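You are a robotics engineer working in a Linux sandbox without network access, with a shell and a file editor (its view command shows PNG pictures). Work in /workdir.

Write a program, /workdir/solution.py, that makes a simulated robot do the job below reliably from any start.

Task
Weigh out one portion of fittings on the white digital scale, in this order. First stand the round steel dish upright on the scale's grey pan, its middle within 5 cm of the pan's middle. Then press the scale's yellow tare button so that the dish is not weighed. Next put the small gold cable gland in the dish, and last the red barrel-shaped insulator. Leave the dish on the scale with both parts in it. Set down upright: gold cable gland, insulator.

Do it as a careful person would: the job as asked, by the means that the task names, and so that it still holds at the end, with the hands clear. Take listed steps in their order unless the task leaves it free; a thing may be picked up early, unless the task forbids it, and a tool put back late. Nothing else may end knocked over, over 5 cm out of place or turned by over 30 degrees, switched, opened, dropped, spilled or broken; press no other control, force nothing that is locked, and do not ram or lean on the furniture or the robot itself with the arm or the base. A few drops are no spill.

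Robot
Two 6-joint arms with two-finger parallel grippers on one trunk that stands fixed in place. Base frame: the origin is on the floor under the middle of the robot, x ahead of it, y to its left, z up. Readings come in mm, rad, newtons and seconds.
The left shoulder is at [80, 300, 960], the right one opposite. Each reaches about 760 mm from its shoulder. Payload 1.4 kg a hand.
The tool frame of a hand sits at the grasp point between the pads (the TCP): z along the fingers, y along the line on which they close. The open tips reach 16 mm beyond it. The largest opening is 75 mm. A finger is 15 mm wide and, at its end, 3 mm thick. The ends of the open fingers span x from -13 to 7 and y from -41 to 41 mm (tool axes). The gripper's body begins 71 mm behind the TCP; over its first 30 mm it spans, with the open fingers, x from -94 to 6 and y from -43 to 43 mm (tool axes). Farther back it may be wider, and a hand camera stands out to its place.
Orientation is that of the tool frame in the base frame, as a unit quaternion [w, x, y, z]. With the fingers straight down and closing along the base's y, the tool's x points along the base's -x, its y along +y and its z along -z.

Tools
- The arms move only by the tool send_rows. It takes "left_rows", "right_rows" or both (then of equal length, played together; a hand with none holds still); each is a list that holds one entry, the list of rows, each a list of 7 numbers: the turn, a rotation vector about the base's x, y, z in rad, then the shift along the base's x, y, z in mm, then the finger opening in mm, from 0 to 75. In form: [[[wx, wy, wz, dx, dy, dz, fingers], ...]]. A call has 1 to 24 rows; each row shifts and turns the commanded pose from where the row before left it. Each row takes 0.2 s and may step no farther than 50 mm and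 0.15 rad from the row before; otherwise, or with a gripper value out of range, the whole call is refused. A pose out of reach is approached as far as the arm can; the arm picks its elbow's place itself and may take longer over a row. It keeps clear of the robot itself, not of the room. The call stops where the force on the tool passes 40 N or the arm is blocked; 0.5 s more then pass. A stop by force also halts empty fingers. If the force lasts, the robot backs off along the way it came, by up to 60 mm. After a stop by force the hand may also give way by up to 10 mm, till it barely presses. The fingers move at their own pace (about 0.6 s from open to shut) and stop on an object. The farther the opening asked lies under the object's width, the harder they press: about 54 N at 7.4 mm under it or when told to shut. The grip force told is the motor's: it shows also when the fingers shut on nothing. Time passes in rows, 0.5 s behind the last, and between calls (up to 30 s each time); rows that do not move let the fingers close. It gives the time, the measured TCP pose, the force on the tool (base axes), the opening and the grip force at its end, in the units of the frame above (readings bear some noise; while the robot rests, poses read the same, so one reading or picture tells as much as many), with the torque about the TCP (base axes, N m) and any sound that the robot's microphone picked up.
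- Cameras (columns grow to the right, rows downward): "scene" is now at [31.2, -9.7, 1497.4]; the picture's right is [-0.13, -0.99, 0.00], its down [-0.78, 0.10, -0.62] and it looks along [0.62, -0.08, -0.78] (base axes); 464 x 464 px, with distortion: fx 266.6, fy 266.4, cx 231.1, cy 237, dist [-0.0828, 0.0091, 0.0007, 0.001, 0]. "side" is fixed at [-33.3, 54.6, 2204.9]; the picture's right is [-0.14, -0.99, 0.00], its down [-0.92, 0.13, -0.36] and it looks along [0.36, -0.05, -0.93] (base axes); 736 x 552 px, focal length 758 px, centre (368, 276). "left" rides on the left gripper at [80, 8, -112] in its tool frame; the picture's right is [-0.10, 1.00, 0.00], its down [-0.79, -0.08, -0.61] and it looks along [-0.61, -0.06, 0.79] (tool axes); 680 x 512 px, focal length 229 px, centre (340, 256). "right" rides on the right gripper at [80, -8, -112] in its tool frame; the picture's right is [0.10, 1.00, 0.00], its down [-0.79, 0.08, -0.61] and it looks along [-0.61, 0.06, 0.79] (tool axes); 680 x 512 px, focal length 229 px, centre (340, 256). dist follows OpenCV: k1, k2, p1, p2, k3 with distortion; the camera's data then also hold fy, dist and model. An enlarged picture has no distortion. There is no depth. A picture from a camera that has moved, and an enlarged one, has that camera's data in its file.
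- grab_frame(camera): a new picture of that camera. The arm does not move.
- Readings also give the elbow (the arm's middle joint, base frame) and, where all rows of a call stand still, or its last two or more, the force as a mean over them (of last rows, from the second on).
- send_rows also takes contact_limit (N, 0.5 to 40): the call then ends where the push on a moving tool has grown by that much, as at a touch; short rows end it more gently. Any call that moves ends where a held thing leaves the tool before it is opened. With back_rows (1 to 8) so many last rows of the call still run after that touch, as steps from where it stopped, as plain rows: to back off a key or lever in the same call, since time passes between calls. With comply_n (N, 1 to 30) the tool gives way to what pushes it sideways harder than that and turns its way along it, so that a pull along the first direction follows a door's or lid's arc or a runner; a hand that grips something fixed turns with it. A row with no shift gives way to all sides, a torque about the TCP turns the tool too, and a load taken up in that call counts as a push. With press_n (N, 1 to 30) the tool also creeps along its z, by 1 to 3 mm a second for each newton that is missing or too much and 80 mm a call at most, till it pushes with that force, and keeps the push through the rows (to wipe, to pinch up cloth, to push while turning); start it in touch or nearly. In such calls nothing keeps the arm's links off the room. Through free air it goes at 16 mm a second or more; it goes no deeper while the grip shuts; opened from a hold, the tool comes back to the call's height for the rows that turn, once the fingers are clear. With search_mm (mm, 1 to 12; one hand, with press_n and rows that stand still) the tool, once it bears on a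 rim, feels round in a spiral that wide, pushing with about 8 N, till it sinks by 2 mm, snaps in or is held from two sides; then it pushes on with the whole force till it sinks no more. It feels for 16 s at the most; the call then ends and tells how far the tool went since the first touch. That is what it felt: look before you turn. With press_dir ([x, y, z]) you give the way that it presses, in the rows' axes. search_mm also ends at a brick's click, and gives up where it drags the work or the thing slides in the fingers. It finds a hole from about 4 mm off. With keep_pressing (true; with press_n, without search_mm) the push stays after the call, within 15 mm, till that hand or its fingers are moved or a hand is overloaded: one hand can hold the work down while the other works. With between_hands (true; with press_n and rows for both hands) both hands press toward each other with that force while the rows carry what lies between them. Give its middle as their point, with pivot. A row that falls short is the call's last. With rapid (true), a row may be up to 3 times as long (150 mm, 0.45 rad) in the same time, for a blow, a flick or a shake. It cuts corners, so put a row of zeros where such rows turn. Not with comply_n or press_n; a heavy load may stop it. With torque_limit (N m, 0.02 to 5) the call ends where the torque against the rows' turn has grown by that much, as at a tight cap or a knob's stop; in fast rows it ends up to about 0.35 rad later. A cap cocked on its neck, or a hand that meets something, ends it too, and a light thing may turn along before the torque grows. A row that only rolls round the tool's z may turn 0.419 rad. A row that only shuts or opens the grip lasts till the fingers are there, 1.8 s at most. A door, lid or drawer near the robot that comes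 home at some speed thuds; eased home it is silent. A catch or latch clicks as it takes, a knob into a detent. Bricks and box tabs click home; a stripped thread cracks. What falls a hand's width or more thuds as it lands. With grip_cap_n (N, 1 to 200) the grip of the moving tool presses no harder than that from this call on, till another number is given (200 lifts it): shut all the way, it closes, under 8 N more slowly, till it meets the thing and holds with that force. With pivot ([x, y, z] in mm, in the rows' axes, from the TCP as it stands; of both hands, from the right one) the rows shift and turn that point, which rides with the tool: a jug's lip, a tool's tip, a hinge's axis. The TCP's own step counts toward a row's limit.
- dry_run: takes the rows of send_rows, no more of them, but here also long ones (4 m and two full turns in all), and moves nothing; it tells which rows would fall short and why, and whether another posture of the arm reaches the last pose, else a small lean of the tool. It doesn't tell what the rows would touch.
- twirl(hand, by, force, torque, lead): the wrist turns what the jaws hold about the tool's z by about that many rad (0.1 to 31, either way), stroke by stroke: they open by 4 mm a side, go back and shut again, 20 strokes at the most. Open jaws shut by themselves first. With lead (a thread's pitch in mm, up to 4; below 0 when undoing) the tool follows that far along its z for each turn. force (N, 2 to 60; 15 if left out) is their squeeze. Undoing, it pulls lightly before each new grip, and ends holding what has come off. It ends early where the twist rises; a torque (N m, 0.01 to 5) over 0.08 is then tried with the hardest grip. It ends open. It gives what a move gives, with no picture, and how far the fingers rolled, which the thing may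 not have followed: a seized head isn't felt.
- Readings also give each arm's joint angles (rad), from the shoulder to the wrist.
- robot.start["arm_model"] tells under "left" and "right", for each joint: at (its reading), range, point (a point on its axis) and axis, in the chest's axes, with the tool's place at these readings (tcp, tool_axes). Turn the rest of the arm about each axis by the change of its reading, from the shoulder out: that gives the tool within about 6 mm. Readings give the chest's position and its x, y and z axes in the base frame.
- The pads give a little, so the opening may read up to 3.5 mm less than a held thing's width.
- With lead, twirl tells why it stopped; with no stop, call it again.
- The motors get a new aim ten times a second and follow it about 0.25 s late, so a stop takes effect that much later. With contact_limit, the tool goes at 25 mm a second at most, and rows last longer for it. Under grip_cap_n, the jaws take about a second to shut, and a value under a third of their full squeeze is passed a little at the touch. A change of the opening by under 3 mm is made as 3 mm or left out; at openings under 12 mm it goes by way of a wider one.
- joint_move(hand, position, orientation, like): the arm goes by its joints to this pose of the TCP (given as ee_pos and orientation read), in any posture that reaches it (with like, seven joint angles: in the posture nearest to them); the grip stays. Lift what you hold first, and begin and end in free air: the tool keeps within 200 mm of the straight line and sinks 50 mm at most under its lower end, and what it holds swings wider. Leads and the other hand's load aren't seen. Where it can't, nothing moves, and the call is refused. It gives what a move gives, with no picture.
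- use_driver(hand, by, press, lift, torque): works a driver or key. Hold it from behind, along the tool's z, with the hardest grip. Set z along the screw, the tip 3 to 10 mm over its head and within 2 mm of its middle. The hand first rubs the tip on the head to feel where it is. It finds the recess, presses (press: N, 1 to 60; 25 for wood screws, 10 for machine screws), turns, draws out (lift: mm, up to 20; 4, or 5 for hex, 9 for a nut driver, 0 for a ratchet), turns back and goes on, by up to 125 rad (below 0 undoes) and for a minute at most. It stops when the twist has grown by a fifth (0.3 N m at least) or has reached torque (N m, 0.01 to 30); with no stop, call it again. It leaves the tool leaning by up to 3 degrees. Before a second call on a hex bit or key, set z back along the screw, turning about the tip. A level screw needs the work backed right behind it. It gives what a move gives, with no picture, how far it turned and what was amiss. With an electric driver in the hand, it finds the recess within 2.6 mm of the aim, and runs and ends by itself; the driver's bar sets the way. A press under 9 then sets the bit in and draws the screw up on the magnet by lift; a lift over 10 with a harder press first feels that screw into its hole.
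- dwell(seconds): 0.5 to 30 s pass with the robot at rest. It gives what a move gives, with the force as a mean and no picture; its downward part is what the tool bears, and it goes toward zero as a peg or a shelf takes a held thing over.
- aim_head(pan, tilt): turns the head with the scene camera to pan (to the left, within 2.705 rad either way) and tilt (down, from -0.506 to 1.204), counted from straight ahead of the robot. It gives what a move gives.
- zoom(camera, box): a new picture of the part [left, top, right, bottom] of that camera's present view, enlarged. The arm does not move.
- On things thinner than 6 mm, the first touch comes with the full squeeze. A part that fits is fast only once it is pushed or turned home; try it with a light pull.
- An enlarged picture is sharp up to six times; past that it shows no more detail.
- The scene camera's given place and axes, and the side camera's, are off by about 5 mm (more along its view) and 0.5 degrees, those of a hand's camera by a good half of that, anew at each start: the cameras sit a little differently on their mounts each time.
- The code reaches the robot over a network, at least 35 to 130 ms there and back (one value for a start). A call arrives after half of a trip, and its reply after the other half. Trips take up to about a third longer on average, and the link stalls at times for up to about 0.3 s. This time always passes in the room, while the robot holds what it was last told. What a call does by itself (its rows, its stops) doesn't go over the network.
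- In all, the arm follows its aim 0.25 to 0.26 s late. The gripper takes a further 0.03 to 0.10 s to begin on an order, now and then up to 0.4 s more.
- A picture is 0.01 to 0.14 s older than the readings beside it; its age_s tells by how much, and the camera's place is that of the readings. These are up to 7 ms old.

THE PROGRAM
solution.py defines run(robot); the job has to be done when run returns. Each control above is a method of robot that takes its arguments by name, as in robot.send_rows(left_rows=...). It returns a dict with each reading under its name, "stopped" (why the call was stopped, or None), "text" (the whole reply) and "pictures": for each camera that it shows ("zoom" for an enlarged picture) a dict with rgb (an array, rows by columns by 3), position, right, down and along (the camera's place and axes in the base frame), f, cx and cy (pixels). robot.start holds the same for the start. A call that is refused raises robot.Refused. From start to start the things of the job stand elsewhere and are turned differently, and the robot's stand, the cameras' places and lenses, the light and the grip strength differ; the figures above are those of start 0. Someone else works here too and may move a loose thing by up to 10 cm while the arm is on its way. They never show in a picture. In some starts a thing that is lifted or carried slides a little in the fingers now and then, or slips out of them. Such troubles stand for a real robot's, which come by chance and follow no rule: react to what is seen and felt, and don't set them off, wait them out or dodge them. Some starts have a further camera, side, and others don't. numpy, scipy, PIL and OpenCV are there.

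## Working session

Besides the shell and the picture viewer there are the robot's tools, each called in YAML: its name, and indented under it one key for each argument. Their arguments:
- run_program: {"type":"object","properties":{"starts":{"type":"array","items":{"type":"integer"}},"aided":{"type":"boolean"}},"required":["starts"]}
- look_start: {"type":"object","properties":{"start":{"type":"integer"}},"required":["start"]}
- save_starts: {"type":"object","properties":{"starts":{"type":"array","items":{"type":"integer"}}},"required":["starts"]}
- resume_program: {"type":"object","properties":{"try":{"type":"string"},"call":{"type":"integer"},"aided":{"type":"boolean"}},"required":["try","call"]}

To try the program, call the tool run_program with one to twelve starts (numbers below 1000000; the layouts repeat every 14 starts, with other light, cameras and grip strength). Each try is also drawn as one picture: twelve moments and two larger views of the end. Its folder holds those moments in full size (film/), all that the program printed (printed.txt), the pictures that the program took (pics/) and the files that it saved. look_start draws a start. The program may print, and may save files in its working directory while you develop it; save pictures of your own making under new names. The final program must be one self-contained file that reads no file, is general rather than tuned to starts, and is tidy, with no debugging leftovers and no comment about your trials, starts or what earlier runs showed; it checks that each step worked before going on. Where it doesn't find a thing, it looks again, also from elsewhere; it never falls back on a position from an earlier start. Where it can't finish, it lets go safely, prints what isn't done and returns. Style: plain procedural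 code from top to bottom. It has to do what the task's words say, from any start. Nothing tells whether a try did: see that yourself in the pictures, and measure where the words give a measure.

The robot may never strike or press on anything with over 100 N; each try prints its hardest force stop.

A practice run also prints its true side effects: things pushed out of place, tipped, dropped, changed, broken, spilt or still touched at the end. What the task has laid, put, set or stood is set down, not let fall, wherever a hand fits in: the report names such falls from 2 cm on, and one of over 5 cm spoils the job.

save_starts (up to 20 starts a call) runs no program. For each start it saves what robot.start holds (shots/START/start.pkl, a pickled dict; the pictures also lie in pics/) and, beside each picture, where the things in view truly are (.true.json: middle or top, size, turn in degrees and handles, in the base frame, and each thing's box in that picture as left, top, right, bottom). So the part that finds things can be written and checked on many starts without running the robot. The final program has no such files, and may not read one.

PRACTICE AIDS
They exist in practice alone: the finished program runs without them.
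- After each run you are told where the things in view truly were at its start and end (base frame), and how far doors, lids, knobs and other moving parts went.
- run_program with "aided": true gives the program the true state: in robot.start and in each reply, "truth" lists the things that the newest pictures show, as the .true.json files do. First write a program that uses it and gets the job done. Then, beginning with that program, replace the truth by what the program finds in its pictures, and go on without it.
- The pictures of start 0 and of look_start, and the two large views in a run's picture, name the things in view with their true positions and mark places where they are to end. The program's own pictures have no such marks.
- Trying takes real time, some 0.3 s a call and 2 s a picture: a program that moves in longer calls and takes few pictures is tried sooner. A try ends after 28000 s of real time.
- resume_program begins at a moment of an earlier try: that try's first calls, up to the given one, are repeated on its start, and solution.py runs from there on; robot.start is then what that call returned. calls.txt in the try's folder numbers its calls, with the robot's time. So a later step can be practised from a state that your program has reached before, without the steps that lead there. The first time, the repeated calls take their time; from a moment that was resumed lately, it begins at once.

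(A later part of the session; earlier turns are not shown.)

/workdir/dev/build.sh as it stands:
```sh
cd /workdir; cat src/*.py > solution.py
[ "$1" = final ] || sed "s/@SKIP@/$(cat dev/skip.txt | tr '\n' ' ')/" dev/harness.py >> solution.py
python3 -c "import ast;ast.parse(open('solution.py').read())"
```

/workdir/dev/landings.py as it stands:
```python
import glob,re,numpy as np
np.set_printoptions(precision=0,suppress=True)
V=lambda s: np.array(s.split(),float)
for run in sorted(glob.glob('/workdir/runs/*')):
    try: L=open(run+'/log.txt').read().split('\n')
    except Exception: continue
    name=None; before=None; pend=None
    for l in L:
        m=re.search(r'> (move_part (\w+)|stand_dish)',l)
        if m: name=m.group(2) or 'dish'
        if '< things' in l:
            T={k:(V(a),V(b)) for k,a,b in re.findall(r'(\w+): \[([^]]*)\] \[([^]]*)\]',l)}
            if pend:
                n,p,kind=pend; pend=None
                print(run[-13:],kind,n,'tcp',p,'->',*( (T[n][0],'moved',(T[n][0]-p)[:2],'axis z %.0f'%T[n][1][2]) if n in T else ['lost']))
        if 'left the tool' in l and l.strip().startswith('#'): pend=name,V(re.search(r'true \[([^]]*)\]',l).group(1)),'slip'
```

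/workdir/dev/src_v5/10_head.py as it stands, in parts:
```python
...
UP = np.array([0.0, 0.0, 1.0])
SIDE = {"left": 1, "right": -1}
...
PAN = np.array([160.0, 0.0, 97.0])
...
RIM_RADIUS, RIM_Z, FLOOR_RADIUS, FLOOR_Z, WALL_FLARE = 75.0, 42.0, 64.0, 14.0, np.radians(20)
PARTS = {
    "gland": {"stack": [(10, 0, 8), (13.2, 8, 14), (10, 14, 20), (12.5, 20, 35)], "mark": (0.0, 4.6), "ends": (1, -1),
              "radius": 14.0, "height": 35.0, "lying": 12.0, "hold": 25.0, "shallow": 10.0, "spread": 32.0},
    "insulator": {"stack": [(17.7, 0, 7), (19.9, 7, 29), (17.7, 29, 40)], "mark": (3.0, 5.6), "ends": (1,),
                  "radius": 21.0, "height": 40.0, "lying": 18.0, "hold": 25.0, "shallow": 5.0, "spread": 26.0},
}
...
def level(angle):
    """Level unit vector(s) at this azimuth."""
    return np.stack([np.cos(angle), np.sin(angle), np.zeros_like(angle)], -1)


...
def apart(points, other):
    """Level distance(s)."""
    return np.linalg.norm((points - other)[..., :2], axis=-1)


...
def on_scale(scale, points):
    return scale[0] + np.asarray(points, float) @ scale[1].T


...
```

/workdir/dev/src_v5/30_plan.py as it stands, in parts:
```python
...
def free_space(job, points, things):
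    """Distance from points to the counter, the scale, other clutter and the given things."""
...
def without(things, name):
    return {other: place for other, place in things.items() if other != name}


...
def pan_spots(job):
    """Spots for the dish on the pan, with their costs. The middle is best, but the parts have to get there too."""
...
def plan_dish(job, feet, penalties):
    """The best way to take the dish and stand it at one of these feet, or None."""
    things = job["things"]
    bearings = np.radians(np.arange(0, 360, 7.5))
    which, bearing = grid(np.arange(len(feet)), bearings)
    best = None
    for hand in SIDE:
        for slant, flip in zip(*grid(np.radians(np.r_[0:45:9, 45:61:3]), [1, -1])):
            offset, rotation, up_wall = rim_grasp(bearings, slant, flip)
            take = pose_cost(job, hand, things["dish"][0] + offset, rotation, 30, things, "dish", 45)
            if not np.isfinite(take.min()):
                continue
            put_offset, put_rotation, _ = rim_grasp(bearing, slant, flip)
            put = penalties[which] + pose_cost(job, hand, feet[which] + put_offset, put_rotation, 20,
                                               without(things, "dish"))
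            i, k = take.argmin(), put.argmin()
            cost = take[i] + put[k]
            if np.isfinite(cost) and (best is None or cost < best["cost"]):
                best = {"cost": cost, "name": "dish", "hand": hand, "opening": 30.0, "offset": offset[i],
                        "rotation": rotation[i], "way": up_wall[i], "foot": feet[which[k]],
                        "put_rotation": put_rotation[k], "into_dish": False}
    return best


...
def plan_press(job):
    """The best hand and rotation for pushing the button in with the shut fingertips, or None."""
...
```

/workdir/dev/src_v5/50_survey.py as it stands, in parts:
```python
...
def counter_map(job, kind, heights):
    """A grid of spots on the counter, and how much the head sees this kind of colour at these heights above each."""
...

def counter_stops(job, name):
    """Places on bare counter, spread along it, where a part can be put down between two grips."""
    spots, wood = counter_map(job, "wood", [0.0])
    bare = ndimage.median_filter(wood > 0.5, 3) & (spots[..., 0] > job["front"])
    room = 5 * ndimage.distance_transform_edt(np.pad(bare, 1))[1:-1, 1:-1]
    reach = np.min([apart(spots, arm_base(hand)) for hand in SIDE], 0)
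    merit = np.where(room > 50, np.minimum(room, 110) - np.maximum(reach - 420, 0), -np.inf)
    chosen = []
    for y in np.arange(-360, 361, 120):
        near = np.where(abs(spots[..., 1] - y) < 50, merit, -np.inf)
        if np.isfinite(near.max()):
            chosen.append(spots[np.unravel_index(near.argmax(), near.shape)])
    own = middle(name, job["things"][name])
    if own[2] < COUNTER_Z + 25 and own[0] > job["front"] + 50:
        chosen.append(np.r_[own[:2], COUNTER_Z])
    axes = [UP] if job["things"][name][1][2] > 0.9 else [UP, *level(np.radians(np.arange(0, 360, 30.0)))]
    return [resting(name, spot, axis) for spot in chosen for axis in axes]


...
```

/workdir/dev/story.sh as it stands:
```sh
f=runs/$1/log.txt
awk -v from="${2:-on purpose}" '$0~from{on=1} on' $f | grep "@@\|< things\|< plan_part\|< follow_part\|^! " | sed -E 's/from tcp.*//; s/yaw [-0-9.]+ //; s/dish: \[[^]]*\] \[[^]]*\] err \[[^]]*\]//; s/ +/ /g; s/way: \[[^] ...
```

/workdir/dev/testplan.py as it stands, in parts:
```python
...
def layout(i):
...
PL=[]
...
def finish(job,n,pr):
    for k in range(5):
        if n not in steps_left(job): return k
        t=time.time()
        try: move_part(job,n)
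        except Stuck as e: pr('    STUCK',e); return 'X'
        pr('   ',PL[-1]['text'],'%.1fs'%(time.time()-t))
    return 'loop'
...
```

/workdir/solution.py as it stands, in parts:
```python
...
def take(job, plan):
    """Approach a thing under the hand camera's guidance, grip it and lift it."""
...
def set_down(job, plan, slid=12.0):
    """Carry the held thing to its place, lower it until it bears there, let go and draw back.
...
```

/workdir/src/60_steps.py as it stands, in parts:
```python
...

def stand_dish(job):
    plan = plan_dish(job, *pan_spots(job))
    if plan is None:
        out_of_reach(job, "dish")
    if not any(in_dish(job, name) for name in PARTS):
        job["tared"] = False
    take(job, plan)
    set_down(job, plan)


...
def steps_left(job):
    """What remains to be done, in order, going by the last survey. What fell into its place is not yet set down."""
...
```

View /tmp/m.png

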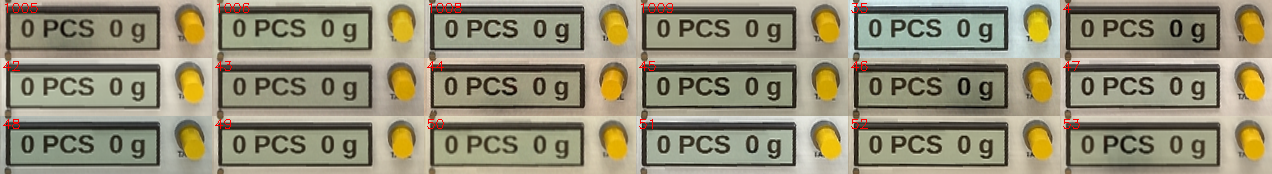

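```bash
cd /workdir && export OMP_NUM_THREADS=1 OPENBLAS_NUM_THREADS=1; cat dev/testplan.py; bash dev/build.sh final; python3 - <<'EOF'
import ast,re,collections
s=open('/workdir/solution.py').read(); t=ast.parse(s)
names=collections.Counter(n.id for n in ast.walk(t) if isinstance(n,ast.Name) and isinstance(n.ctx,ast.Load))
for n in t.body:
    if isinstance(n,(ast.FunctionDef,ast.ClassDef)) and not names[n.name]: print('unused',n.name)
    if isinstance(n,ast.Assign):
        for x in ast.walk(n.targets[0]):
            if isinstance(x,ast.Name) and not names[x.id]: print('unused',x.id)
    if isinstance(n,(ast.Import,ast.ImportFrom)):
        for a in n.names:
            if not names[a.asname or a.name]: print('unused import',a.name)
    if isinstance(n,ast.FunctionDef):
        loads={x.id for x in ast.walk(n) if isinstance(x,ast.Name) and isinstance(x.ctx,ast.Load)}
        for x in ast.walk(n):
            if isinstance(x,ast.Name) and isinstance(x.ctx,ast.Store) and x.id not in loads and x.id!='_': print(n.name,'local',x.id)
            if isinstance(x,ast.arg) and x.arg not in loads: print(n.name,'arg',x.arg)
print(len(s.split('\n')),'lines; longest',max(map(len,s.split('\n'))))
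print(re.findall(r'.*(?:open\(|pickle|truth|imwrite|import os).*',s))
EOF
```

```text
import pickle, json, glob, time, sys
exec(''.join(open(f).read() for f in sorted(glob.glob('/workdir/src/*.py'))))
np.set_printoptions(precision=0,suppress=True,linewidth=160)
def desc(hand,p,R):
    a,room=posture(hand,p,R); l=yaw(-azimuth(hand,p))@R
    return 'pitch%4.0f side%3.0f roll%4.0f room%.2f'%(180-np.degrees(np.arctan2(l[0,2],l[2,2])%(2*np.pi)),np.degrees(a[4]),np.degrees(a[5]),room)
FRONT={}
def layout(i):
    T={};cl=[]
    for f in glob.glob(f'shots/{i}/pics/*.true.json'):
        for t in json.load(open(f))['things']:
            T[t['name']]=t
            if t['name']=='terminal block': cl+=[np.array(t['centre'][:2])+[a,b] for a in range(-28,29,7) for b in (-8,8)]
    f=lambda n:(np.r_[T[n]['centre'][:2],860.],UP)
    S=np.array(T['counting scale pan']['top'])-PAN
    front=[t for n,t in T.items() if 'drawer' in n]
    job=dict(laid={},lifted=set(),scale=(S,np.eye(3)),things=dict(dish=f('steel parts dish'),gland=f('gold cable gland'),insulator=f('busbar insulator')),clutter=cKDTree(cl))
    job['front']=min(job['things']['gland'][0][0],job['things']['insulator'][0][0])-45
    return job
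def counter_map(job,kind,h):
    x, y = np.meshgrid(np.arange(220, 651, 5.0), np.arange(-600, 601, 5.0), indexing="ij")
    spots = np.stack([x, y, 0 * x + COUNTER_Z], -1)
    return spots,(free_space(job,spots+15*UP,job['things'])>10)*1.0*(spots[...,1]>job['scale'][0][1]-420)
PL=[]
def take(job,P): PL.append(P); P['from']=job['things'][P['name']]
def set_down(job,P):
    n=P['name']; C=P['put_rotation']@P['rotation'].T; a=C@job['things'][n][1]; f=P['foot']
    P['text']='%s %.0f %s op%d | %s -> %s'%(n[:5],P['cost'],P['hand'][0],P['opening'],desc(P['hand'],P['from'][0]+P['offset'],P['rotation']),desc(P['hand'],f+C@P['offset'],P['put_rotation']))
    if n!='dish':
        b=UP if a[2]>0.7 else np.r_[a[:2],0]/np.hypot(*a[:2]); m=middle(n,(f,a))
        P['text']+=' askew %.0f %s'%(np.degrees(np.arccos(min(1,a@b))),'DISH' if P['into_dish'] else 'U' if b[2] else 'L%.0f'%np.degrees(np.arctan2(b[1],b[0])))
        job['things'][n]=resting(n,np.r_[m[:2],971. if P['into_dish'] else 860.],b)
    else: job['things'][n]=(f,UP)
    P['text']+=' '+str((f-on_scale(job['scale'],PAN))[:2] if n=='dish' else (f-job['things']['dish'][0])[:2] if P['into_dish'] else f[:2])
def finish(job,n,pr):
    for k in range(5):
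        if n not in steps_left(job): return k
        t=time.time()
        try: move_part(job,n)
        except Stuck as e: pr('    STUCK',e); return 'X'
        pr('   ',PL[-1]['text'],'%.1fs'%(time.time()-t))
    return 'loop'
if __name__=='__main__':
    mode=sys.argv[1]; rng=np.random.default_rng(int(sys.argv[2]) if len(sys.argv)>2 else 0); pr=print if len(sys.argv)<4 else lambda *a:None
    for i in range(14):
        job=layout(i); job['tared']=True; stand_dish(job)
        if mode=='plain':
            print(i,PL[-1]['text'],'press',bool(plan_press(job))); [finish(job,n,print) for n in PARTS]; continue
        n=list(PARTS)[rng.integers(2)]
        if n=='insulator': finish(job,'gland',lambda *a:None)
        while True:
            if mode=='dish': spot=job['things']['dish'][0]+14*UP+rng.uniform(0,38)*level(rng.uniform(0,7))
            else: spot=job['things'][n][0]+rng.uniform(0,100)*level(rng.uniform(0,7))
            if spot[0]>job['front']+30 and free_space(job,spot+40*UP,without(job['things'],n))>(24 if mode=='dish' else 28): break
        al=rng.uniform(-180,180); axis=UP if mode=='moved' else -UP if mode=='down' else level(np.radians(al))
        job['things'][n]=resting(n,spot,axis); pr(i,n,spot[:2],'to scale %.0f'%box_distance(spot-job['scale'][0],*SCALE_BOXES[1]),'al %.0f'%al)
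        r=finish(job,n,pr)
        if pr is not print: print(f'{i}{n[0]}:{r}',end=' ',flush=True)
1406 lines; longest 120
[]
```

```bash
cd /workdir && export OMP_NUM_THREADS=1 OPENBLAS_NUM_THREADS=1; cat > dev/randplan.py <<'EOF'
exec(open('/workdir/dev/testplan.py').read().split("if __name__")[0])
rng=np.random.default_rng(int(sys.argv[1])); bad=0; N=int(sys.argv[2]); multi=0
for i in range(N):
    front=rng.choice([270,320,370]); S=np.array([front+rng.uniform(105,215),rng.choice([-250,-200,-150,-100,-50,0,50,150])+rng.uniform(-15,15),860.])
    if S[0]>560: S[0]=560
    cl=[np.array([front+95+a,S[1]-y+b]) for y in (240,290,340,390) for a in range(-28,29,7) for b in (-8,8)]
    job=dict(laid={},lifted=set(),scale=(S,np.eye(3)),things={},clutter=cKDTree(cl),front=front,tared=False)
    job['things']['dish']=(np.array([rng.uniform(front+100,min(front+370,680)),S[1]+rng.uniform(250,355),860.]),UP)
    for n in PARTS:
        while True:
            p=np.array([rng.uniform(front+28,S[0]-28),S[1]+rng.uniform(-140,240),860.])
            if free_space(job,p+30*UP,job['things'])>29.9 and all(apart(p,q[0])>70 for q in job['things'].values()): break
        job['things'][n]=(p,UP)
    t0=dict(job['things']); out=[]
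    try: stand_dish(job); out.append('d%.0f'%apart(job['things']['dish'][0],on_scale(job['scale'],PAN)))
    except Stuck: out.append('X')
    if out[0]!='X':
        job['tared']=True; out.append('p' if plan_press(job) else 'X'); out+=[finish(job,n,lambda *a:None) for n in PARTS]
    if any(o in ('X','loop') for o in out): bad+=1; print(i,out,'scale',S[:2],*[(n,(t0[n][0]-S)[:2]) for n in t0],flush=True)
    elif out[2:]!=[1,1]: multi+=1
print('bad',bad,'with regrips',multi,'of',N)
EOF
time timeout 560 python3 dev/randplan.py 1 70
```

```text
10 ['X'] scale [555. -95.] ('dish', array([  6., 341.])) ('gland', array([-75., 168.])) ('insulator', array([-113.,   67.]))
bad 1 with regrips 0 of 70
real	5m44.464s
user	5m39.759s
sys	0m3.406s
```

```bash
cd /workdir && export OMP_NUM_THREADS=1 OPENBLAS_NUM_THREADS=1; cat > dev/moveddish.py <<'EOF'
exec(open('/workdir/dev/testplan.py').read().split("if __name__")[0])
for i in map(int,sys.argv[1:]):
    out=[]
    for a in np.radians([0,45,90,135]):
        job=layout(i); job['tared']=False; p=job['things']['dish'][0]+100*level(a); job['things']['dish']=(p,UP)
        if free_space(job,p+30*UP,without(job['things'],'dish'))<78: out.append('-'); continue
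        t=time.time(); s=''
        for k in range(4):
            if 'dish' not in steps_left(job): break
            try: stand_dish(job); s+=PL[-1]['hand'][0]+'%.0f'%PL[-1]['cost']+('' if PL[-1]['foot'][2]>900 else str(PL[-1]['foot'][:2]))
            except Stuck: s+='X'; break
        out.append(s)
    print(i,layout(i)['things']['dish'][0][:2],on_scale(job['scale'],PAN)[:2],out,flush=True)
EOF
time python3 dev/moveddish.py 0 1 2 3 4 5 6 7 8 9 10 11 12 13
```

```text
0 [499. 116.] [ 599. -150.] ['-', '-', '-', '-']
1 [507. 110.] [ 685. -157.] ['-', '-', '-', '-']
2 [510. 449.] [683. 150.] ['-', '-', '-', '-']
3 [585. 225.] [685. -49.] ['-', '-', '-', '-']
4 [572. 157.] [ 635. -192.] ['-', '-', '-', '-']
5 [550.  22.] [ 666. -250.] ['-', '-', '-', '-']
6 [637.  77.] [ 622. -200.] ['-', '-', '-', '-']
7 [517. 246.] [693. -50.] ['-', '-', '-', '-']
8 [580. 124.] [ 635. -147.] ['-', '-', '-', '-']
9 [466.  78.] [ 645. -250.] ['-', '-', '-', '-']
10 [546. 155.] [ 635. -191.] ['-', '-', '-', '-']
11 [578.  55.] [ 634. -200.] ['-', '-', '-', '-']
12 [674. 194.] [685. -63.] ['-', '-', '-', '-']
13 [519. 211.] [ 718. -100.] ['-', '-', '-', '-']
real	0m0.396s
user	0m0.329s
sys	0m0.048s
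```

```bash
cd /workdir && export OMP_NUM_THREADS=1 OPENBLAS_NUM_THREADS=1; sed -i 's/p+30\*UP/p+79*UP/' dev/moveddish.py; time python3 dev/moveddish.py 0 1 2 3 4 5 6 7 8 9 10 11 12 13
```

```text
0 [499. 116.] [ 599. -150.] ['r1', 'r1', 'r1', 'r1']
1 [507. 110.] [ 685. -157.] ['r3', 'r3', 'r2', 'r2']
2 [510. 449.] [683. 150.] ['l2', 'l2', 'l2', 'l2']
3 [585. 225.] [685. -49.] ['l8', 'l8', 'l8', 'l8']
4 [572. 157.] [ 635. -192.] ['X', 'X', 'X', 'r1']
5 [550.  22.] [ 666. -250.] ['r1', 'r1', 'r0', 'r0']
6 [637.  77.] [ 622. -200.] ['X', 'X', 'X', 'r1']
7 [517. 246.] [693. -50.] ['l10', 'l10', 'l10', 'l10']
8 [580. 124.] [ 635. -147.] ['l4', 'l4', 'l4', 'r1']
9 [466.  78.] [ 645. -250.] ['r0', 'r0', 'r0', 'r0']
10 [546. 155.] [ 635. -191.] ['X', 'X', 'r6', 'r1']
11 [578.  55.] [ 634. -200.] ['r5', 'r3', 'r1', 'r0']
12 [674. 194.] [685. -63.] ['l9', 'l8', 'l8', 'l8']
13 [519. 211.] [ 718. -100.] ['X', 'X', 'X', 'r10']
real	0m28.573s
user	0m27.586s
sys	0m0.924s
```

```bash
cd /workdir && export OMP_NUM_THREADS=1 OPENBLAS_NUM_THREADS=1; rm -rf dev/src_v6; cp -r src dev/src_v6; python3 - <<'EOF'
p='src/50_survey.py'; s=open(p).read()
old=s[s.index('def counter_stops'):s.index('    reach = np.min([apart(spots')]
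new='''def counter_room(job, vacated=False):
    """A grid of spots on the counter, and how far the bare wood reaches around each. Vacated spots count as bare."""
    spots, wood = counter_map(job, "wood", [0.0])
    bare = (ndimage.median_filter(wood > 0.5, 3) | vacated) & (spots[..., 0] > job["front"])
    return spots, 5 * ndimage.distance_transform_edt(np.pad(bare, 1))[1:-1, 1:-1]
'''
new='''def counter_room(job, name):
    """A grid of spots on the counter, and how far the bare wood reaches around each, for putting this thing down."""
    spots, wood = counter_map(job, "wood", [0.0])
    bare = ndimage.median_filter(wood > 0.5, 3)
    if name == "dish":
        hidden = apart(spots, job["things"]["dish"][0]) < RIM_RADIUS + 35
        bare |= hidden & (free_space(job, spots + 15 * UP, without(job["things"], "dish")) > 5)
    bare &= spots[..., 0] > job["front"]
    return spots, 5 * ndimage.distance_transform_edt(np.pad(bare, 1))[1:-1, 1:-1]


def dish_stops(job):
    """Spots on bare counter, with their costs, that bring the dish nearer to the arm that is nearest to the pan."""
    spots, room = (values[::5, ::5] for values in counter_room(job, "dish"))
    base = min(map(arm_base, SIDE), key=lambda point: apart(point, on_scale(job["scale"], PAN)))
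    reach = apart(spots, base)
    cost = 0.1 * np.maximum(reach - 580, 0) + 6 * np.exp((RIM_RADIUS - room) / 15)
    cost += apart(spots, job["things"]["dish"][0]) / 100
    usable = (room > RIM_RADIUS + 5) & (reach < apart(job["things"]["dish"][0], base) - 40)
    best = np.argsort(cost[usable])[:20]
    return spots[usable][best], cost[usable][best]


def counter_stops(job, name):
    """Places on bare counter, spread along it, where a part can be put down between two grips."""
    spots, room = counter_room(job, name)
'''
s=s.replace(old,new); open(p,'w').write(s)
p='src/60_steps.py'; s=open(p).read()
s=s.replace('''def stand_dish(job):
    plan = plan_dish(job, *pan_spots(job))
''','''def stand_dish(job):
    """Stand the dish on the pan or, if no hand reaches both, pass it to the other hand by way of the counter."""
    plan = plan_dish(job, *pan_spots(job)) or plan_dish(job, *dish_stops(job))
''')
open(p,'w').write(s)
p='src/30_plan.py'; s=open(p).read()
s=s.replace('''    things = job["things"]
    bearings = np.radians(np.arange(0, 360, 7.5))
''','''    if len(feet) == 0:
        return None
    things = job["things"]
    bearings = np.radians(np.arange(0, 360, 7.5))
''')
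open(p,'w').write(s)
EOF
awk 'length>120{print FILENAME": "FNR}' src/*.py; python3 dev/moveddish.py 4 6 10 13; cat dev/scen.py | head -30; cat dev/woodview.py
```

```text
4 [572. 157.] [ 635. -192.] ['l3[470. 100.]r0', 'l3[470. 100.]r0', 'l2[445. 125.]r0', 'r1']
6 [637.  77.] [ 622. -200.] ['l5[470. 100.]r0', 'l3[470. 100.]r0', 'l2[470. 100.]r0', 'r1']
10 [546. 155.] [ 635. -191.] ['l3[470. 100.]r0', 'l3[470. 100.]r0', 'r6', 'r1']
13 [519. 211.] [ 718. -100.] ['l9[520. 150.]r9', 'l9[520. 150.]r9', 'l10[520. 150.]r9', 'r10']
import pickle,sys
S=eval(sys.argv[1]); out={}
for i,(n,sh,t,ab,*h) in S.items():
    s=pickle.load(open(f'/workdir/shots/{i}/start.pkl','rb')); out[tuple(float(v) for v in s['pictures']['scene']['position'])]=dict(name={'g':'gland','i':'insulator','d':'dish'}[n],share=sh,tilt=t,about=ab,height=h[0] if h else 0,shift=h[1:] if h else None)
src=open('/workdir/solution.py').read(); k=src.index('# ======== dev harness')
open('/workdir/solution.py','w').write(src[:k]+open('/workdir/dev/hook.py').read().replace('@SCEN@',repr(out))+'\n'+src[k:])
exec(open('/workdir/dev/runpics.py').read().split("if __name__")[0])
rows=[]
for run in sys.argv[1:]:
    P=[p for p in pics(run) if any('counter_front' in s for s in p['stack'])]
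    a=[];b=[]
    for p in (P[2],P[0],P[1]):
        c=true_cam(p); m=colour_maps(c)
        a.append(cv2.resize(c['rgb'][...,::-1],(400,400),interpolation=cv2.INTER_AREA)); b.append(cv2.resize(np.dstack([m['gland'],m['wood']*0.6,m['orange']]).astype(np.float32)*255,(400,400),interpolation=cv2.INTER_AREA).astype(np.uint8))
    rows+= [np.hstack(a),np.hstack(b)]
cv2.imwrite('/tmp/m.png',np.vstack(rows))
```

```bash
cd /workdir && export OMP_NUM_THREADS=1 OPENBLAS_NUM_THREADS=1; cat > dev/hook_far.py <<'EOF'
_gb = get_bearings
def get_bearings(job):
    _gb(job)
    d = job["things"]["dish"][0]
    a = np.radians(85 if d[0] > 560 else 50)
    plan = plan_dish(job, np.array([d + 100 * level(a)]), np.zeros(1))
    print("on purpose: dish to", plan["foot"], plan["hand"])
    try:
        take(job, plan); set_down(job, plan)
    except Trouble as t: print("hook", t)
    job["views"] = {hand: [] for hand in SIDE}
    job["things"]["dish"] = d, UP
EOF
bash dev/build.sh; python3 - <<'EOF'
src=open('/workdir/solution.py').read(); k=src.index('# ======== dev harness')
open('/workdir/solution.py','w').write(src[:k]+open('/workdir/dev/hook_far.py').read()+'\n'+src[k:])
EOF
```

```text
(no output)
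```

run_program:
  starts: [4,6,10,13]
  aided: true

```text
start 4: the program ran to its end; ended at 342 s after 220 calls; force stops 0; side effects: none; picture: runs/025_start4/film.png
truly, at the start (base frame, mm): steel parts dish middle [572.0, 157.0, 881.0], turned 157.0 degrees; counting scale pan top [635.0, -192.0, 957.0], turned -90.0 degrees; counting scale tare button middle [469.0, -217.0, 914.0], slid to -0.0 (shut 0.0, open 4.0); gold cable gland middle [347.0, -192.0, 877.0], turned -178.0 degrees; parts dish top [572.0, 157.0, 874.0], turned 157.0 degrees; busbar insulator middle [434.0, -161.0, 880.0], turned 105.0 degrees; terminal block middle [415.0, -370.0, 885.0], turned -90.0 degrees; article dial middle [465.0, -287.0, 892.0], turned to 0.0 degrees (shut 0.0, open 120.0); terminal block middle [415.0, -420.0, 885.0], turned -90.0 degrees; terminal block middle [415.0, -470.0, 885.0], turned -90.0 degrees; terminal block middle [415.0, -520.0, 885.0], turned -90.0 degrees; store counter second drawer middle [538.0, -375.0, 735.0], slid to 0.0 (shut 0.0, open 360.0); counting scale middle [625.0, -192.0, 908.0], turned -90.0 degrees; store counter first drawer middle [538.0, 575.0, 735.0], slid to 0.0 (shut 0.0, open 360.0); booking dial middle [735.0, 380.0, 898.0], turned to -0.0 degrees (shut 0.0, open 120.0); white-tab relay middle [415.0, -672.0, 888.0], turned -90.0 degrees
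truly, at the end (base frame, mm): steel parts dish middle [640.0, -186.0, 978.0], turned 111.0 degrees; counting scale pan top [635.0, -192.0, 957.0], turned -90.0 degrees; counting scale tare button middle [469.0, -217.0, 914.0], slid to -0.0 (shut 0.0, open 4.0); gold cable gland middle [653.0, -154.0, 988.0], turned -136.0 degrees; parts dish top [640.0, -186.0, 971.0], turned 111.0 degrees; busbar insulator middle [632.0, -199.0, 991.0], turned 104.0 degrees; terminal block middle [415.0, -420.0, 885.0], turned -90.0 degrees; terminal block middle [415.0, -370.0, 885.0], turned -90.0 degrees; terminal block middle [415.0, -470.0, 885.0], turned -90.0 degrees; terminal block middle [415.0, -520.0, 885.0], turned -90.0 degrees; article dial middle [465.0, -287.0, 892.0], turned to 0.0 degrees (shut 0.0, open 120.0); white-tab relay middle [415.0, -672.0, 888.0], turned -90.0 degrees; ticket printer print button middle [625.0, -550.0, 966.0], slid to -0.0 (shut 0.0, open 4.0); white-tab relay middle [415.0, -727.0, 888.0], turned -90.0 degrees; store counter second drawer middle [538.0, -375.0, 735.0], slid to 0.0 (shut 0.0, open 360.0); ticket printer middle [665.0, -550.0, 910.0], turned -90.0 degrees
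truly, parts that move: counting scale tare button slides from 0 (shut) to 4 (open) mm: -0 at the start, -0 to 3.5 on the way, -0 at the end; article dial turns from 0 (shut) to 120 (open) degrees: 0 at the start, 0 to 0 on the way, 0 at the end; store counter second drawer slides from 0 (shut) to 360 (open) mm: 0 at the start, 0 to 0 on the way, 0 at the end; store counter first drawer slides from 0 (shut) to 360 (open) mm: 0 at the start, 0 to 0 on the way, 0 at the end; booking dial turns from 0 (shut) to 120 (open) degrees: -0 at the start, -0 to -0 on the way, -0 at the end; ticket printer print button slides from 0 (shut) to 4 (open) mm: -0 at the start, -0 to -0 on the way, -0 at the end
on purpose: dish to [593.7 255.6 860. ] left
The job is done.

start 6: the program ran to its end; ended at 462 s after 279 calls; force stops 0; side effects: none; picture: runs/025_start6/film.png
truly, at the start (base frame, mm): steel parts dish middle [637.0, 77.0, 881.0], turned 179.0 degrees; counting scale pan top [622.0, -200.0, 957.0], turned -90.0 degrees; counting scale tare button middle [456.0, -225.0, 914.0], slid to -0.0 (shut 0.0, open 4.0); gold cable gland middle [350.0, -119.0, 877.0], turned -33.0 degrees; parts dish top [637.0, 77.0, 874.0], turned 179.0 degrees; busbar insulator middle [368.0, -37.0, 880.0], turned 98.0 degrees; terminal block middle [365.0, -420.0, 885.0], turned -90.0 degrees; article dial middle [452.0, -295.0, 892.0], turned to 0.0 degrees (shut 0.0, open 120.0); terminal block middle [365.0, -470.0, 885.0], turned -90.0 degrees; terminal block middle [365.0, -520.0, 885.0], turned -90.0 degrees; store counter second drawer middle [488.0, -425.0, 735.0], slid to 0.0 (shut 0.0, open 360.0); terminal block middle [365.0, -570.0, 885.0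], turned -90.0 degrees; store counter first drawer middle [488.0, 525.0, 735.0], slid to 0.0 (shut 0.0, open 360.0); booking dial middle [685.0, 330.0, 898.0], turned to 0.0 degrees (shut 0.0, open 120.0); counting scale middle [612.0, -200.0, 908.0], turned -90.0 degrees; white-tab relay middle [402.0, -680.0, 888.0], turned -90.0 degrees
truly, at the end (base frame, mm): steel parts dish middle [622.0, -197.0, 978.0], turned 173.0 degrees; counting scale pan top [622.0, -200.0, 957.0], turned -90.0 degrees; counting scale tare button middle [456.0, -225.0, 914.0], slid to -0.0 (shut 0.0, open 4.0); gold cable gland middle [652.0, -211.0, 988.0], turned -90.0 degrees; parts dish top [622.0, -197.0, 971.0], turned 173.0 degrees; busbar insulator middle [605.0, -188.0, 991.0], turned -91.0 degrees; terminal block middle [365.0, -420.0, 885.0], turned -90.0 degrees; terminal block middle [365.0, -470.0, 885.0], turned -90.0 degrees; terminal block middle [365.0, -520.0, 885.0], turned -90.0 degrees; terminal block middle [365.0, -570.0, 885.0], turned -90.0 degrees; article dial middle [452.0, -295.0, 892.0], turned to 0.0 degrees (shut 0.0, open 120.0); white-tab relay middle [402.0, -680.0, 888.0], turned -90.0 degrees; ticket printer print button middle [575.0, -600.0, 966.0], slid to -0.0 (shut 0.0, open 4.0); store counter second drawer middle [488.0, -425.0, 735.0], slid to 0.0 (shut 0.0, open 360.0); white-tab relay middle [402.0, -735.0, 888.0], turned -90.0 degrees; job tray middle [485.0, 700.0, 890.0], turned -90.0 degrees
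truly, parts that move: counting scale tare button slides from 0 (shut) to 4 (open) mm: -0 at the start, -0 to 3.3 on the way, -0 at the end; article dial turns from 0 (shut) to 120 (open) degrees: 0 at the start, 0 to 0 on the way, 0 at the end; store counter second drawer slides from 0 (shut) to 360 (open) mm: 0 at the start, 0 to 0 on the way, 0 at the end; store counter first drawer slides from 0 (shut) to 360 (open) mm: 0 at the start, 0 to 0 on the way, 0 at the end; booking dial turns from 0 (shut) to 120 (open) degrees: 0 at the start, 0 to 0 on the way, 0 at the end; ticket printer print button slides from 0 (shut) to 4 (open) mm: -0 at the start, -0 to -0 on the way, -0 at the end; ticket roll cover turns from 0 (shut) to 95 (open) degrees: -0 at the start, -0 to -0 on the way, -0 at the end
on purpose: dish to [653.3 169.4 860. ] left
Trying again: the right hand was stopped: stopped in row 9 (right hand): the held thing left the tool; the commanded pose is now the measured one.
The job is done.

start 10: the program ran to its end; ended at 338 s after 215 calls; force stops 0; side effects: none; picture: runs/025_start10/film.png
truly, at the start (base frame, mm): steel parts dish middle [546.0, 155.0, 881.0], turned -90.0 degrees; counting scale pan top [635.0, -191.0, 957.0], turned -90.0 degrees; gold cable gland middle [377.0, -244.0, 877.0], turned -159.0 degrees; parts dish top [546.0, 155.0, 874.0], turned -90.0 degrees; busbar insulator middle [389.0, -19.0, 880.0], turned 56.0 degrees; terminal block middle [415.0, -370.0, 885.0], turned -90.0 degrees; article dial middle [465.0, -286.0, 892.0], turned to 0.0 degrees (shut 0.0, open 120.0); terminal block middle [415.0, -420.0, 885.0], turned -90.0 degrees; terminal block middle [415.0, -470.0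, 885.0], turned -90.0 degrees; terminal block middle [415.0, -520.0, 885.0], turned -90.0 degrees; store counter second drawer middle [538.0, -375.0, 735.0], slid to 0.0 (shut 0.0, open 360.0); counting scale middle [625.0, -191.0, 908.0], turned -90.0 degrees; store counter first drawer middle [538.0, 575.0, 735.0], slid to 0.0 (shut 0.0, open 360.0); booking dial middle [735.0, 380.0, 898.0], turned to -0.0 degrees (shut 0.0, open 120.0); white-tab relay middle [415.0, -671.0, 888.0], turned -90.0 degrees; ticket printer print button middle [625.0, -550.0, 966.0], slid to -0.0 (shut 0.0, open 4.0)
truly, at the end (base frame, mm): steel parts dish middle [642.0, -187.0, 978.0], turned -145.0 degrees; counting scale pan top [635.0, -191.0, 957.0], turned -90.0 degrees; counting scale tare button middle [469.0, -216.0, 914.0], slid to -0.0 (shut 0.0, open 4.0); gold cable gland middle [672.0, -207.0, 988.0], turned -116.0 degrees; parts dish top [642.0, -187.0, 971.0], turned -145.0 degrees; busbar insulator middle [624.0, -187.0, 991.0], turned 25.0 degrees; terminal block middle [415.0, -420.0, 885.0], turned -90.0 degrees; terminal block middle [415.0, -370.0, 885.0], turned -90.0 degrees; terminal block middle [415.0, -470.0, 885.0], turned -90.0 degrees; terminal block middle [415.0, -520.0, 885.0], turned -90.0 degrees; article dial middle [465.0, -286.0, 892.0], turned to 0.0 degrees (shut 0.0, open 120.0); white-tab relay middle [415.0, -671.0, 888.0], turned -90.0 degrees; ticket printer print button middle [625.0, -550.0, 966.0], slid to -0.0 (shut 0.0, open 4.0); white-tab relay middle [415.0, -726.0, 888.0], turned -90.0 degrees; store counter second drawer middle [538.0, -375.0, 735.0], slid to 0.0 (shut 0.0, open 360.0); ticket printer middle [665.0, -550.0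, 910.0], turned -90.0 degrees
truly, parts that move: article dial turns from 0 (shut) to 120 (open) degrees: 0 at the start, 0 to 0 on the way, 0 at the end; store counter second drawer slides from 0 (shut) to 360 (open) mm: 0 at the start, 0 to 0 on the way, 0 at the end; store counter first drawer slides from 0 (shut) to 360 (open) mm: 0 at the start, 0 to 0 on the way, 0 at the end; booking dial turns from 0 (shut) to 120 (open) degrees: -0 at the start, -0 to -0 on the way, -0 at the end; ticket printer print button slides from 0 (shut) to 4 (open) mm: -0 at the start, -0 to -0 on the way, -0 at the end; counting scale tare button slides from 0 (shut) to 4 (open) mm: -0 at the start, -0 to 4 on the way, -0 at the end; ticket roll cover turns from 0 (shut) to 95 (open) degrees: -0 at the start, -0 to -0 on the way, -0 at the end
on purpose: dish to [617.3 229.8 860. ] left
The job is done.

start 13: the program ran to its end; ended at 337 s after 213 calls; force stops 0; side effects: none; picture: runs/025_start13/film.png
truly, at the start (base frame, mm): steel parts dish middle [519.0, 211.0, 881.0], turned -97.0 degrees; counting scale pan top [718.0, -100.0, 957.0], turned -90.0 degrees; counting scale tare button middle [552.0, -125.0, 914.0], slid to -0.0 (shut 0.0, open 4.0); gold cable gland middle [458.0, -44.0, 877.0], turned 63.0 degrees; parts dish top [519.0, 211.0, 874.0], turned -97.0 degrees; busbar insulator middle [506.0, 18.0, 880.0], turned -173.0 degrees; terminal block middle [465.0, -320.0, 885.0], turned -90.0 degrees; terminal block middle [465.0, -420.0, 885.0], turned -90.0 degrees; terminal block middle [465.0, -470.0, 885.0], turned -90.0 degrees; article dial middle [548.0, -195.0, 892.0], turned to 0.0 degrees (shut 0.0, open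 120.0); store counter second drawer middle [588.0, -325.0, 735.0], slid to 0.0 (shut 0.0, open 360.0); white-tab relay middle [498.0, -580.0, 888.0], turned -90.0 degrees; ticket printer print button middle [675.0, -500.0, 966.0], slid to -0.0 (shut 0.0, open 4.0); ticket printer middle [715.0, -500.0, 910.0], turned -90.0 degrees; counting scale middle [708.0, -100.0, 908.0], turned -90.0 degrees; store counter first drawer middle [588.0, 625.0, 735.0], slid to 0.0 (shut 0.0, open 360.0)
truly, at the end (base frame, mm): steel parts dish middle [689.0, -109.0, 978.0], turned -144.0 degrees; counting scale pan top [718.0, -100.0, 957.0], turned -90.0 degrees; counting scale tare button middle [552.0, -125.0, 914.0], slid to -0.0 (shut 0.0, open 4.0); gold cable gland middle [683.0, -79.0, 988.0], turned 57.0 degrees; parts dish top [689.0, -109.0, 971.0], turned -144.0 degrees; busbar insulator middle [682.0, -132.0, 991.0], turned 168.0 degrees; terminal block middle [465.0, -420.0, 885.0], turned -90.0 degrees; terminal block middle [465.0, -370.0, 885.0], turned -90.0 degrees; terminal block middle [465.0, -470.0, 885.0], turned -90.0 degrees; terminal block middle [465.0, -320.0, 885.0], turned -90.0 degrees; white-tab relay middle [498.0, -580.0, 888.0], turned -90.0 degrees; white-tab relay middle [498.0, -635.0, 888.0], turned -90.0 degrees; article dial middle [548.0, -195.0, 892.0], turned to 0.0 degrees (shut 0.0, open 120.0); white-tab relay middle [498.0, -690.0, 888.0], turned -90.0 degrees; ticket printer print button middle [675.0, -500.0, 966.0], slid to -0.0 (shut 0.0, open 4.0); ticket printer middle [715.0, -500.0, 910.0], turned -90.0 degrees
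truly, parts that move: counting scale tare button slides from 0 (shut) to 4 (open) mm: -0 at the start, -0 to 4 on the way, -0 at the end; article dial turns from 0 (shut) to 120 (open) degrees: 0 at the start, 0 to 0 on the way, 0 at the end; store counter second drawer slides from 0 (shut) to 360 (open) mm: 0 at the start, 0 to 0 on the way, 0 at the end; ticket printer print button slides from 0 (shut) to 4 (open) mm: -0 at the start, -0 to -0 on the way, -0 at the end; store counter first drawer slides from 0 (shut) to 360 (open) mm: 0 at the start, 0 to 0 on the way, 0 at the end; booking dial turns from 0 (shut) to 120 (open) degrees: -0 at the start, -0 to -0 on the way, -0 at the end
on purpose: dish to [583.3 284.2 860. ] left
The job is done.
```

```bash
cd /workdir && for s in 4 6 10 13; do echo "-- $s"; grep "< plan_dish\|< things\|< fit_rim" runs/025_start$s/log.txt | sed -E 's/gland: .*//; s/rotation: R\([^)]*\), //g; s/offset: \[[^]]*\], //; s/way: \[[^]]*\], //; s/, put_.*//; s/ +/ /g; s/name: dish, //; s/opening: 30.00, //' | cut -c1-110 | sed -n 5,14p; done; python3 dev/landings.py | tail -1; bash dev/story.sh 025_start6 "left the tool" 40 | grep "things\|plan_part" | sed -E 's/gland: .*insulator/insulator/' | cut -c1-200
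```

```text
-- 4
< things dish: [600.4 254. 881. ] [0. 0. 1.] err [ 5.4 3.9 -3. ] 
 < plan_dish {cost: 2.45, hand: left, foot: [470. 100. 860.]
 < fit_rim (0.72, [594.6 250.2 855.2])
 < fit_rim (0.67, [601.6 247.2 852.6])
< things dish: [464. 105. 881.] [0. 0. 1.] err [-0. 2. 0.] 
 < plan_dish {cost: 0.44, hand: right, foot: [ 646.2 -194.9 957. ]
 < fit_rim (0.75, [466. 109.8 861.6])
 < fit_rim (0.78, [463. 110.4 862.6])
< things dish: [ 653.8 -190.9 978. ] [0. 0. 1.] err [ 2.6 -2. 0. ] 
< things dish: [ 653.6 -190.3 978. ] [0. 0. 1.] err [ 2.4 -1.4 0. ] 
-- 6
< things dish: [662.4 164. 881. ] [0. 0. 1.] err [ 4.9 4.1 -2. ] 
 < plan_dish {cost: 2.51, hand: left, foot: [495. 75. 860.]
 < fit_rim (0.71, [655.4 168.6 859. ])
 < fit_rim (0.60, [667.2 159.6 856.6])
< things dish: [501. 76. 881.] [0. 0. 1.] err [1.1 2.1 0. ] 
 < plan_dish {cost: 0.50, hand: right, foot: [ 626. -208.9 957. ]
 < fit_rim (0.70, [503.6 73.2 860.6])
 < fit_rim (0.69, [502. 75.8 861.4])
< things dish: [ 628.6 -206.3 978. ] [0. 0. 1.] err [ 2.6 -0.4 0. ] 
< things dish: [ 629. -205.9 978. ] [0. 0. 1.] err [3. 0. 0.] 
-- 10
< things dish: [621.4 225.8 881. ] [0. 0. 1.] err [ 3.5 2.8 -2. ] 
 < plan_dish {cost: 2.75, hand: left, foot: [445. 125. 860.]
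 < fit_rim (0.74, [612.4 231.8 858.6])
 < fit_rim (0.66, [631.8 227.4 854. ])
< things dish: [445. 127.6 881. ] [0. 0. 1.] err [-0.1 1. 0. ] 
 < plan_dish {cost: 0.48, hand: right, foot: [ 641.8 -194. 957. ]
 < fit_rim (0.75, [443.6 128. 865. ])
 < fit_rim (0.71, [446.6 127.8 865. ])
< things dish: [ 650.8 -191.8 978. ] [0. 0. 1.] err [ 2. -0.8 0. ] 
< things dish: [ 650.8 -191.6 978. ] [0. 0. 1.] err [ 2. -1.6 0. ] 
-- 13
< things dish: [581. 284.6 881. ] [0. 0. 1.] err [ 1.9 4.1 -2. ] 
 < plan_dish {cost: 4.55, hand: left, foot: [470. 125. 860.]
 < fit_rim (0.74, [574. 289. 861.])
 < fit_rim (0.65, [593.2 285.6 856.4])
< things dish: [467. 127.6 881. ] [0. 0. 1.] err [-1. 1.2 0. ] 
 < plan_dish {cost: 8.55, hand: right, foot: [ 683.4 -118.4 957. ]
 < fit_rim (0.78, [467. 128.8 863.4])
 < fit_rim (0.75, [462.2 125.4 866. ])
< things dish: [ 689.1 -115.9 978. ] [0. 0. 1.] err [ 1.9 -0.6 0. ] 
< things dish: [ 688.3 -115.9 978. ] [0. 0. 1.] err [ 1.1 -0.6 0. ] 
ns/025_start6 slip insulator tcp [479. -15. 976.] -> [421.  21. 878.] moved [-58.  36.] axis z 0
< things insulator: [420.7 20.9 878. ] [-0.6 -0.8 0. ] err [0.2 2.5 0. ]
 < plan_part {cost: 68.77, hand: right, opening: 66.00, offset: [-17.6 -22.9 3.1], rotation: R(hd 53 tilt 51), foot: [350. -45. 860.], put_rotation: R(hd -30 tilt 39), into_dish: False}
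< things insulator: [351.6 -45.1 880. ] [0. 0. 1.] err [-0.4 1. 0. ]
 < plan_part {cost: 33.17, hand: right, opening: 66.00, offset: [ 0. 0. 25.], rotation: R(hd 42 tilt 45), foot: [ 604.5 -197.2 971. ], put_rotation: R(hd 12 tilt 45), into_dish: True}
 < plan_part {cost: 45.17, hand: right, opening: 54.00, offset: [ 0. 0. 25.], rotation: R(hd 42 tilt 45), foot: [ 604.5 -197.2 971. ], put_rotation: R(hd 12 tilt 45), into_dish: True}
< things insulator: [ 612.1 -197.4 991. ] [0. 0. 1.] err [ 3.1 -0.6 0. ]
```

```bash
cd /workdir && export OMP_NUM_THREADS=1 OPENBLAS_NUM_THREADS=1; cat > dev/movedpart.py <<'EOF'
exec(open('/workdir/dev/testplan.py').read().split("if __name__")[0])
import copy
FR={0:310,1:365,2:315,3:365,4:315,5:315,6:270,7:315,8:315,9:365,10:315,11:365,12:365,13:365}
for i in map(int,sys.argv[1:]):
    base=layout(i); base['front']=FR[i]; base['tared']=True; stand_dish(base); out=[]
    for n in PARTS:
        for a in np.radians(np.arange(0,360,60)+20*(i%3)):
            job=copy.copy(base); job['things']=dict(base['things'])
            for d in (100,80,60,40):
                p=job['things'][n][0]+d*level(a)
                if p[0]>job['front']+25 and free_space(job,p+30*UP,without(job['things'],n))>PARTS[n]['radius']+6: break
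            else: continue
            job['things'][n]=(p,UP); r=finish(job,n,lambda *a:None)
            out.append(n[0]+str(r)+('' if r in (1,2) else str((p-job['scale'][0])[:2])))
        finish(base,n,lambda *a:None)
    print(i,*out,flush=True)
EOF
time timeout 570 python3 dev/movedpart.py 0 1 2 3 4 5 6 7 8 9 10 11 12 13
```

```text
0 g1 g1 g1 i1 i1 i1 i1 i1
1 g1 g1 g1 g1 i1 i1 i1 i1 i1 i1
2 g1 g1 g1 g1 g1 g1 i1 i1 i1 i1 i1
3 g1 g1 g1 g1 g1 g1 i1 i1 i1 i1 i1 i1
4 g1 g1 g1 g1 i1 i1 i1 i1
5 g1 g1 g1 g1 g1 i1 i1 i1 i1 i1 i1
6 g1 g1 g1 g1 g1 g1 i1 i1 i1 i1 i1 i1
7 g1 g1 g1 g1 g1 g1 i1 i1 i1 i1 i1 i1
8 g1 g1 g1 g1 g1 g1 i1 i1 i1 i1 i1
9 g1 g1 g1 g1 g1 i2 i1 i1 i1 i1
10 g1 g1 g1 g1 g1 i1 i1 i1 i1 i1 i1
11 g1 g1 g1 i1 i1 i1
12 g1 g1 g1 g1 g1 i1 i1 i1 i1 i1 i1
13 gX[-25.  83.] g1 g1 g1 g1 g1 i1 i1 i1 i1
real	5m59.688s
user	5m56.189s
sys	0m2.538s
```

```bash
cd /workdir && bash dev/build.sh final && grep -c "harness\|on purpose\|_LOG" solution.py; tail -5 solution.py; md5sum solution.py; cp solution.py dev/final_a.py
```

```text
0
                print(f"Trying again: {trouble}.")
    except Exception as reason:
        print(f"Giving up: {reason}.")
    let_go(job)
    print("Not done: " + "; ".join(STEPS[step] for step in left) + "." if left else "The job is done.")
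daa755f9b88b19309d5a7ec0b6f8bd59  solution.py
```

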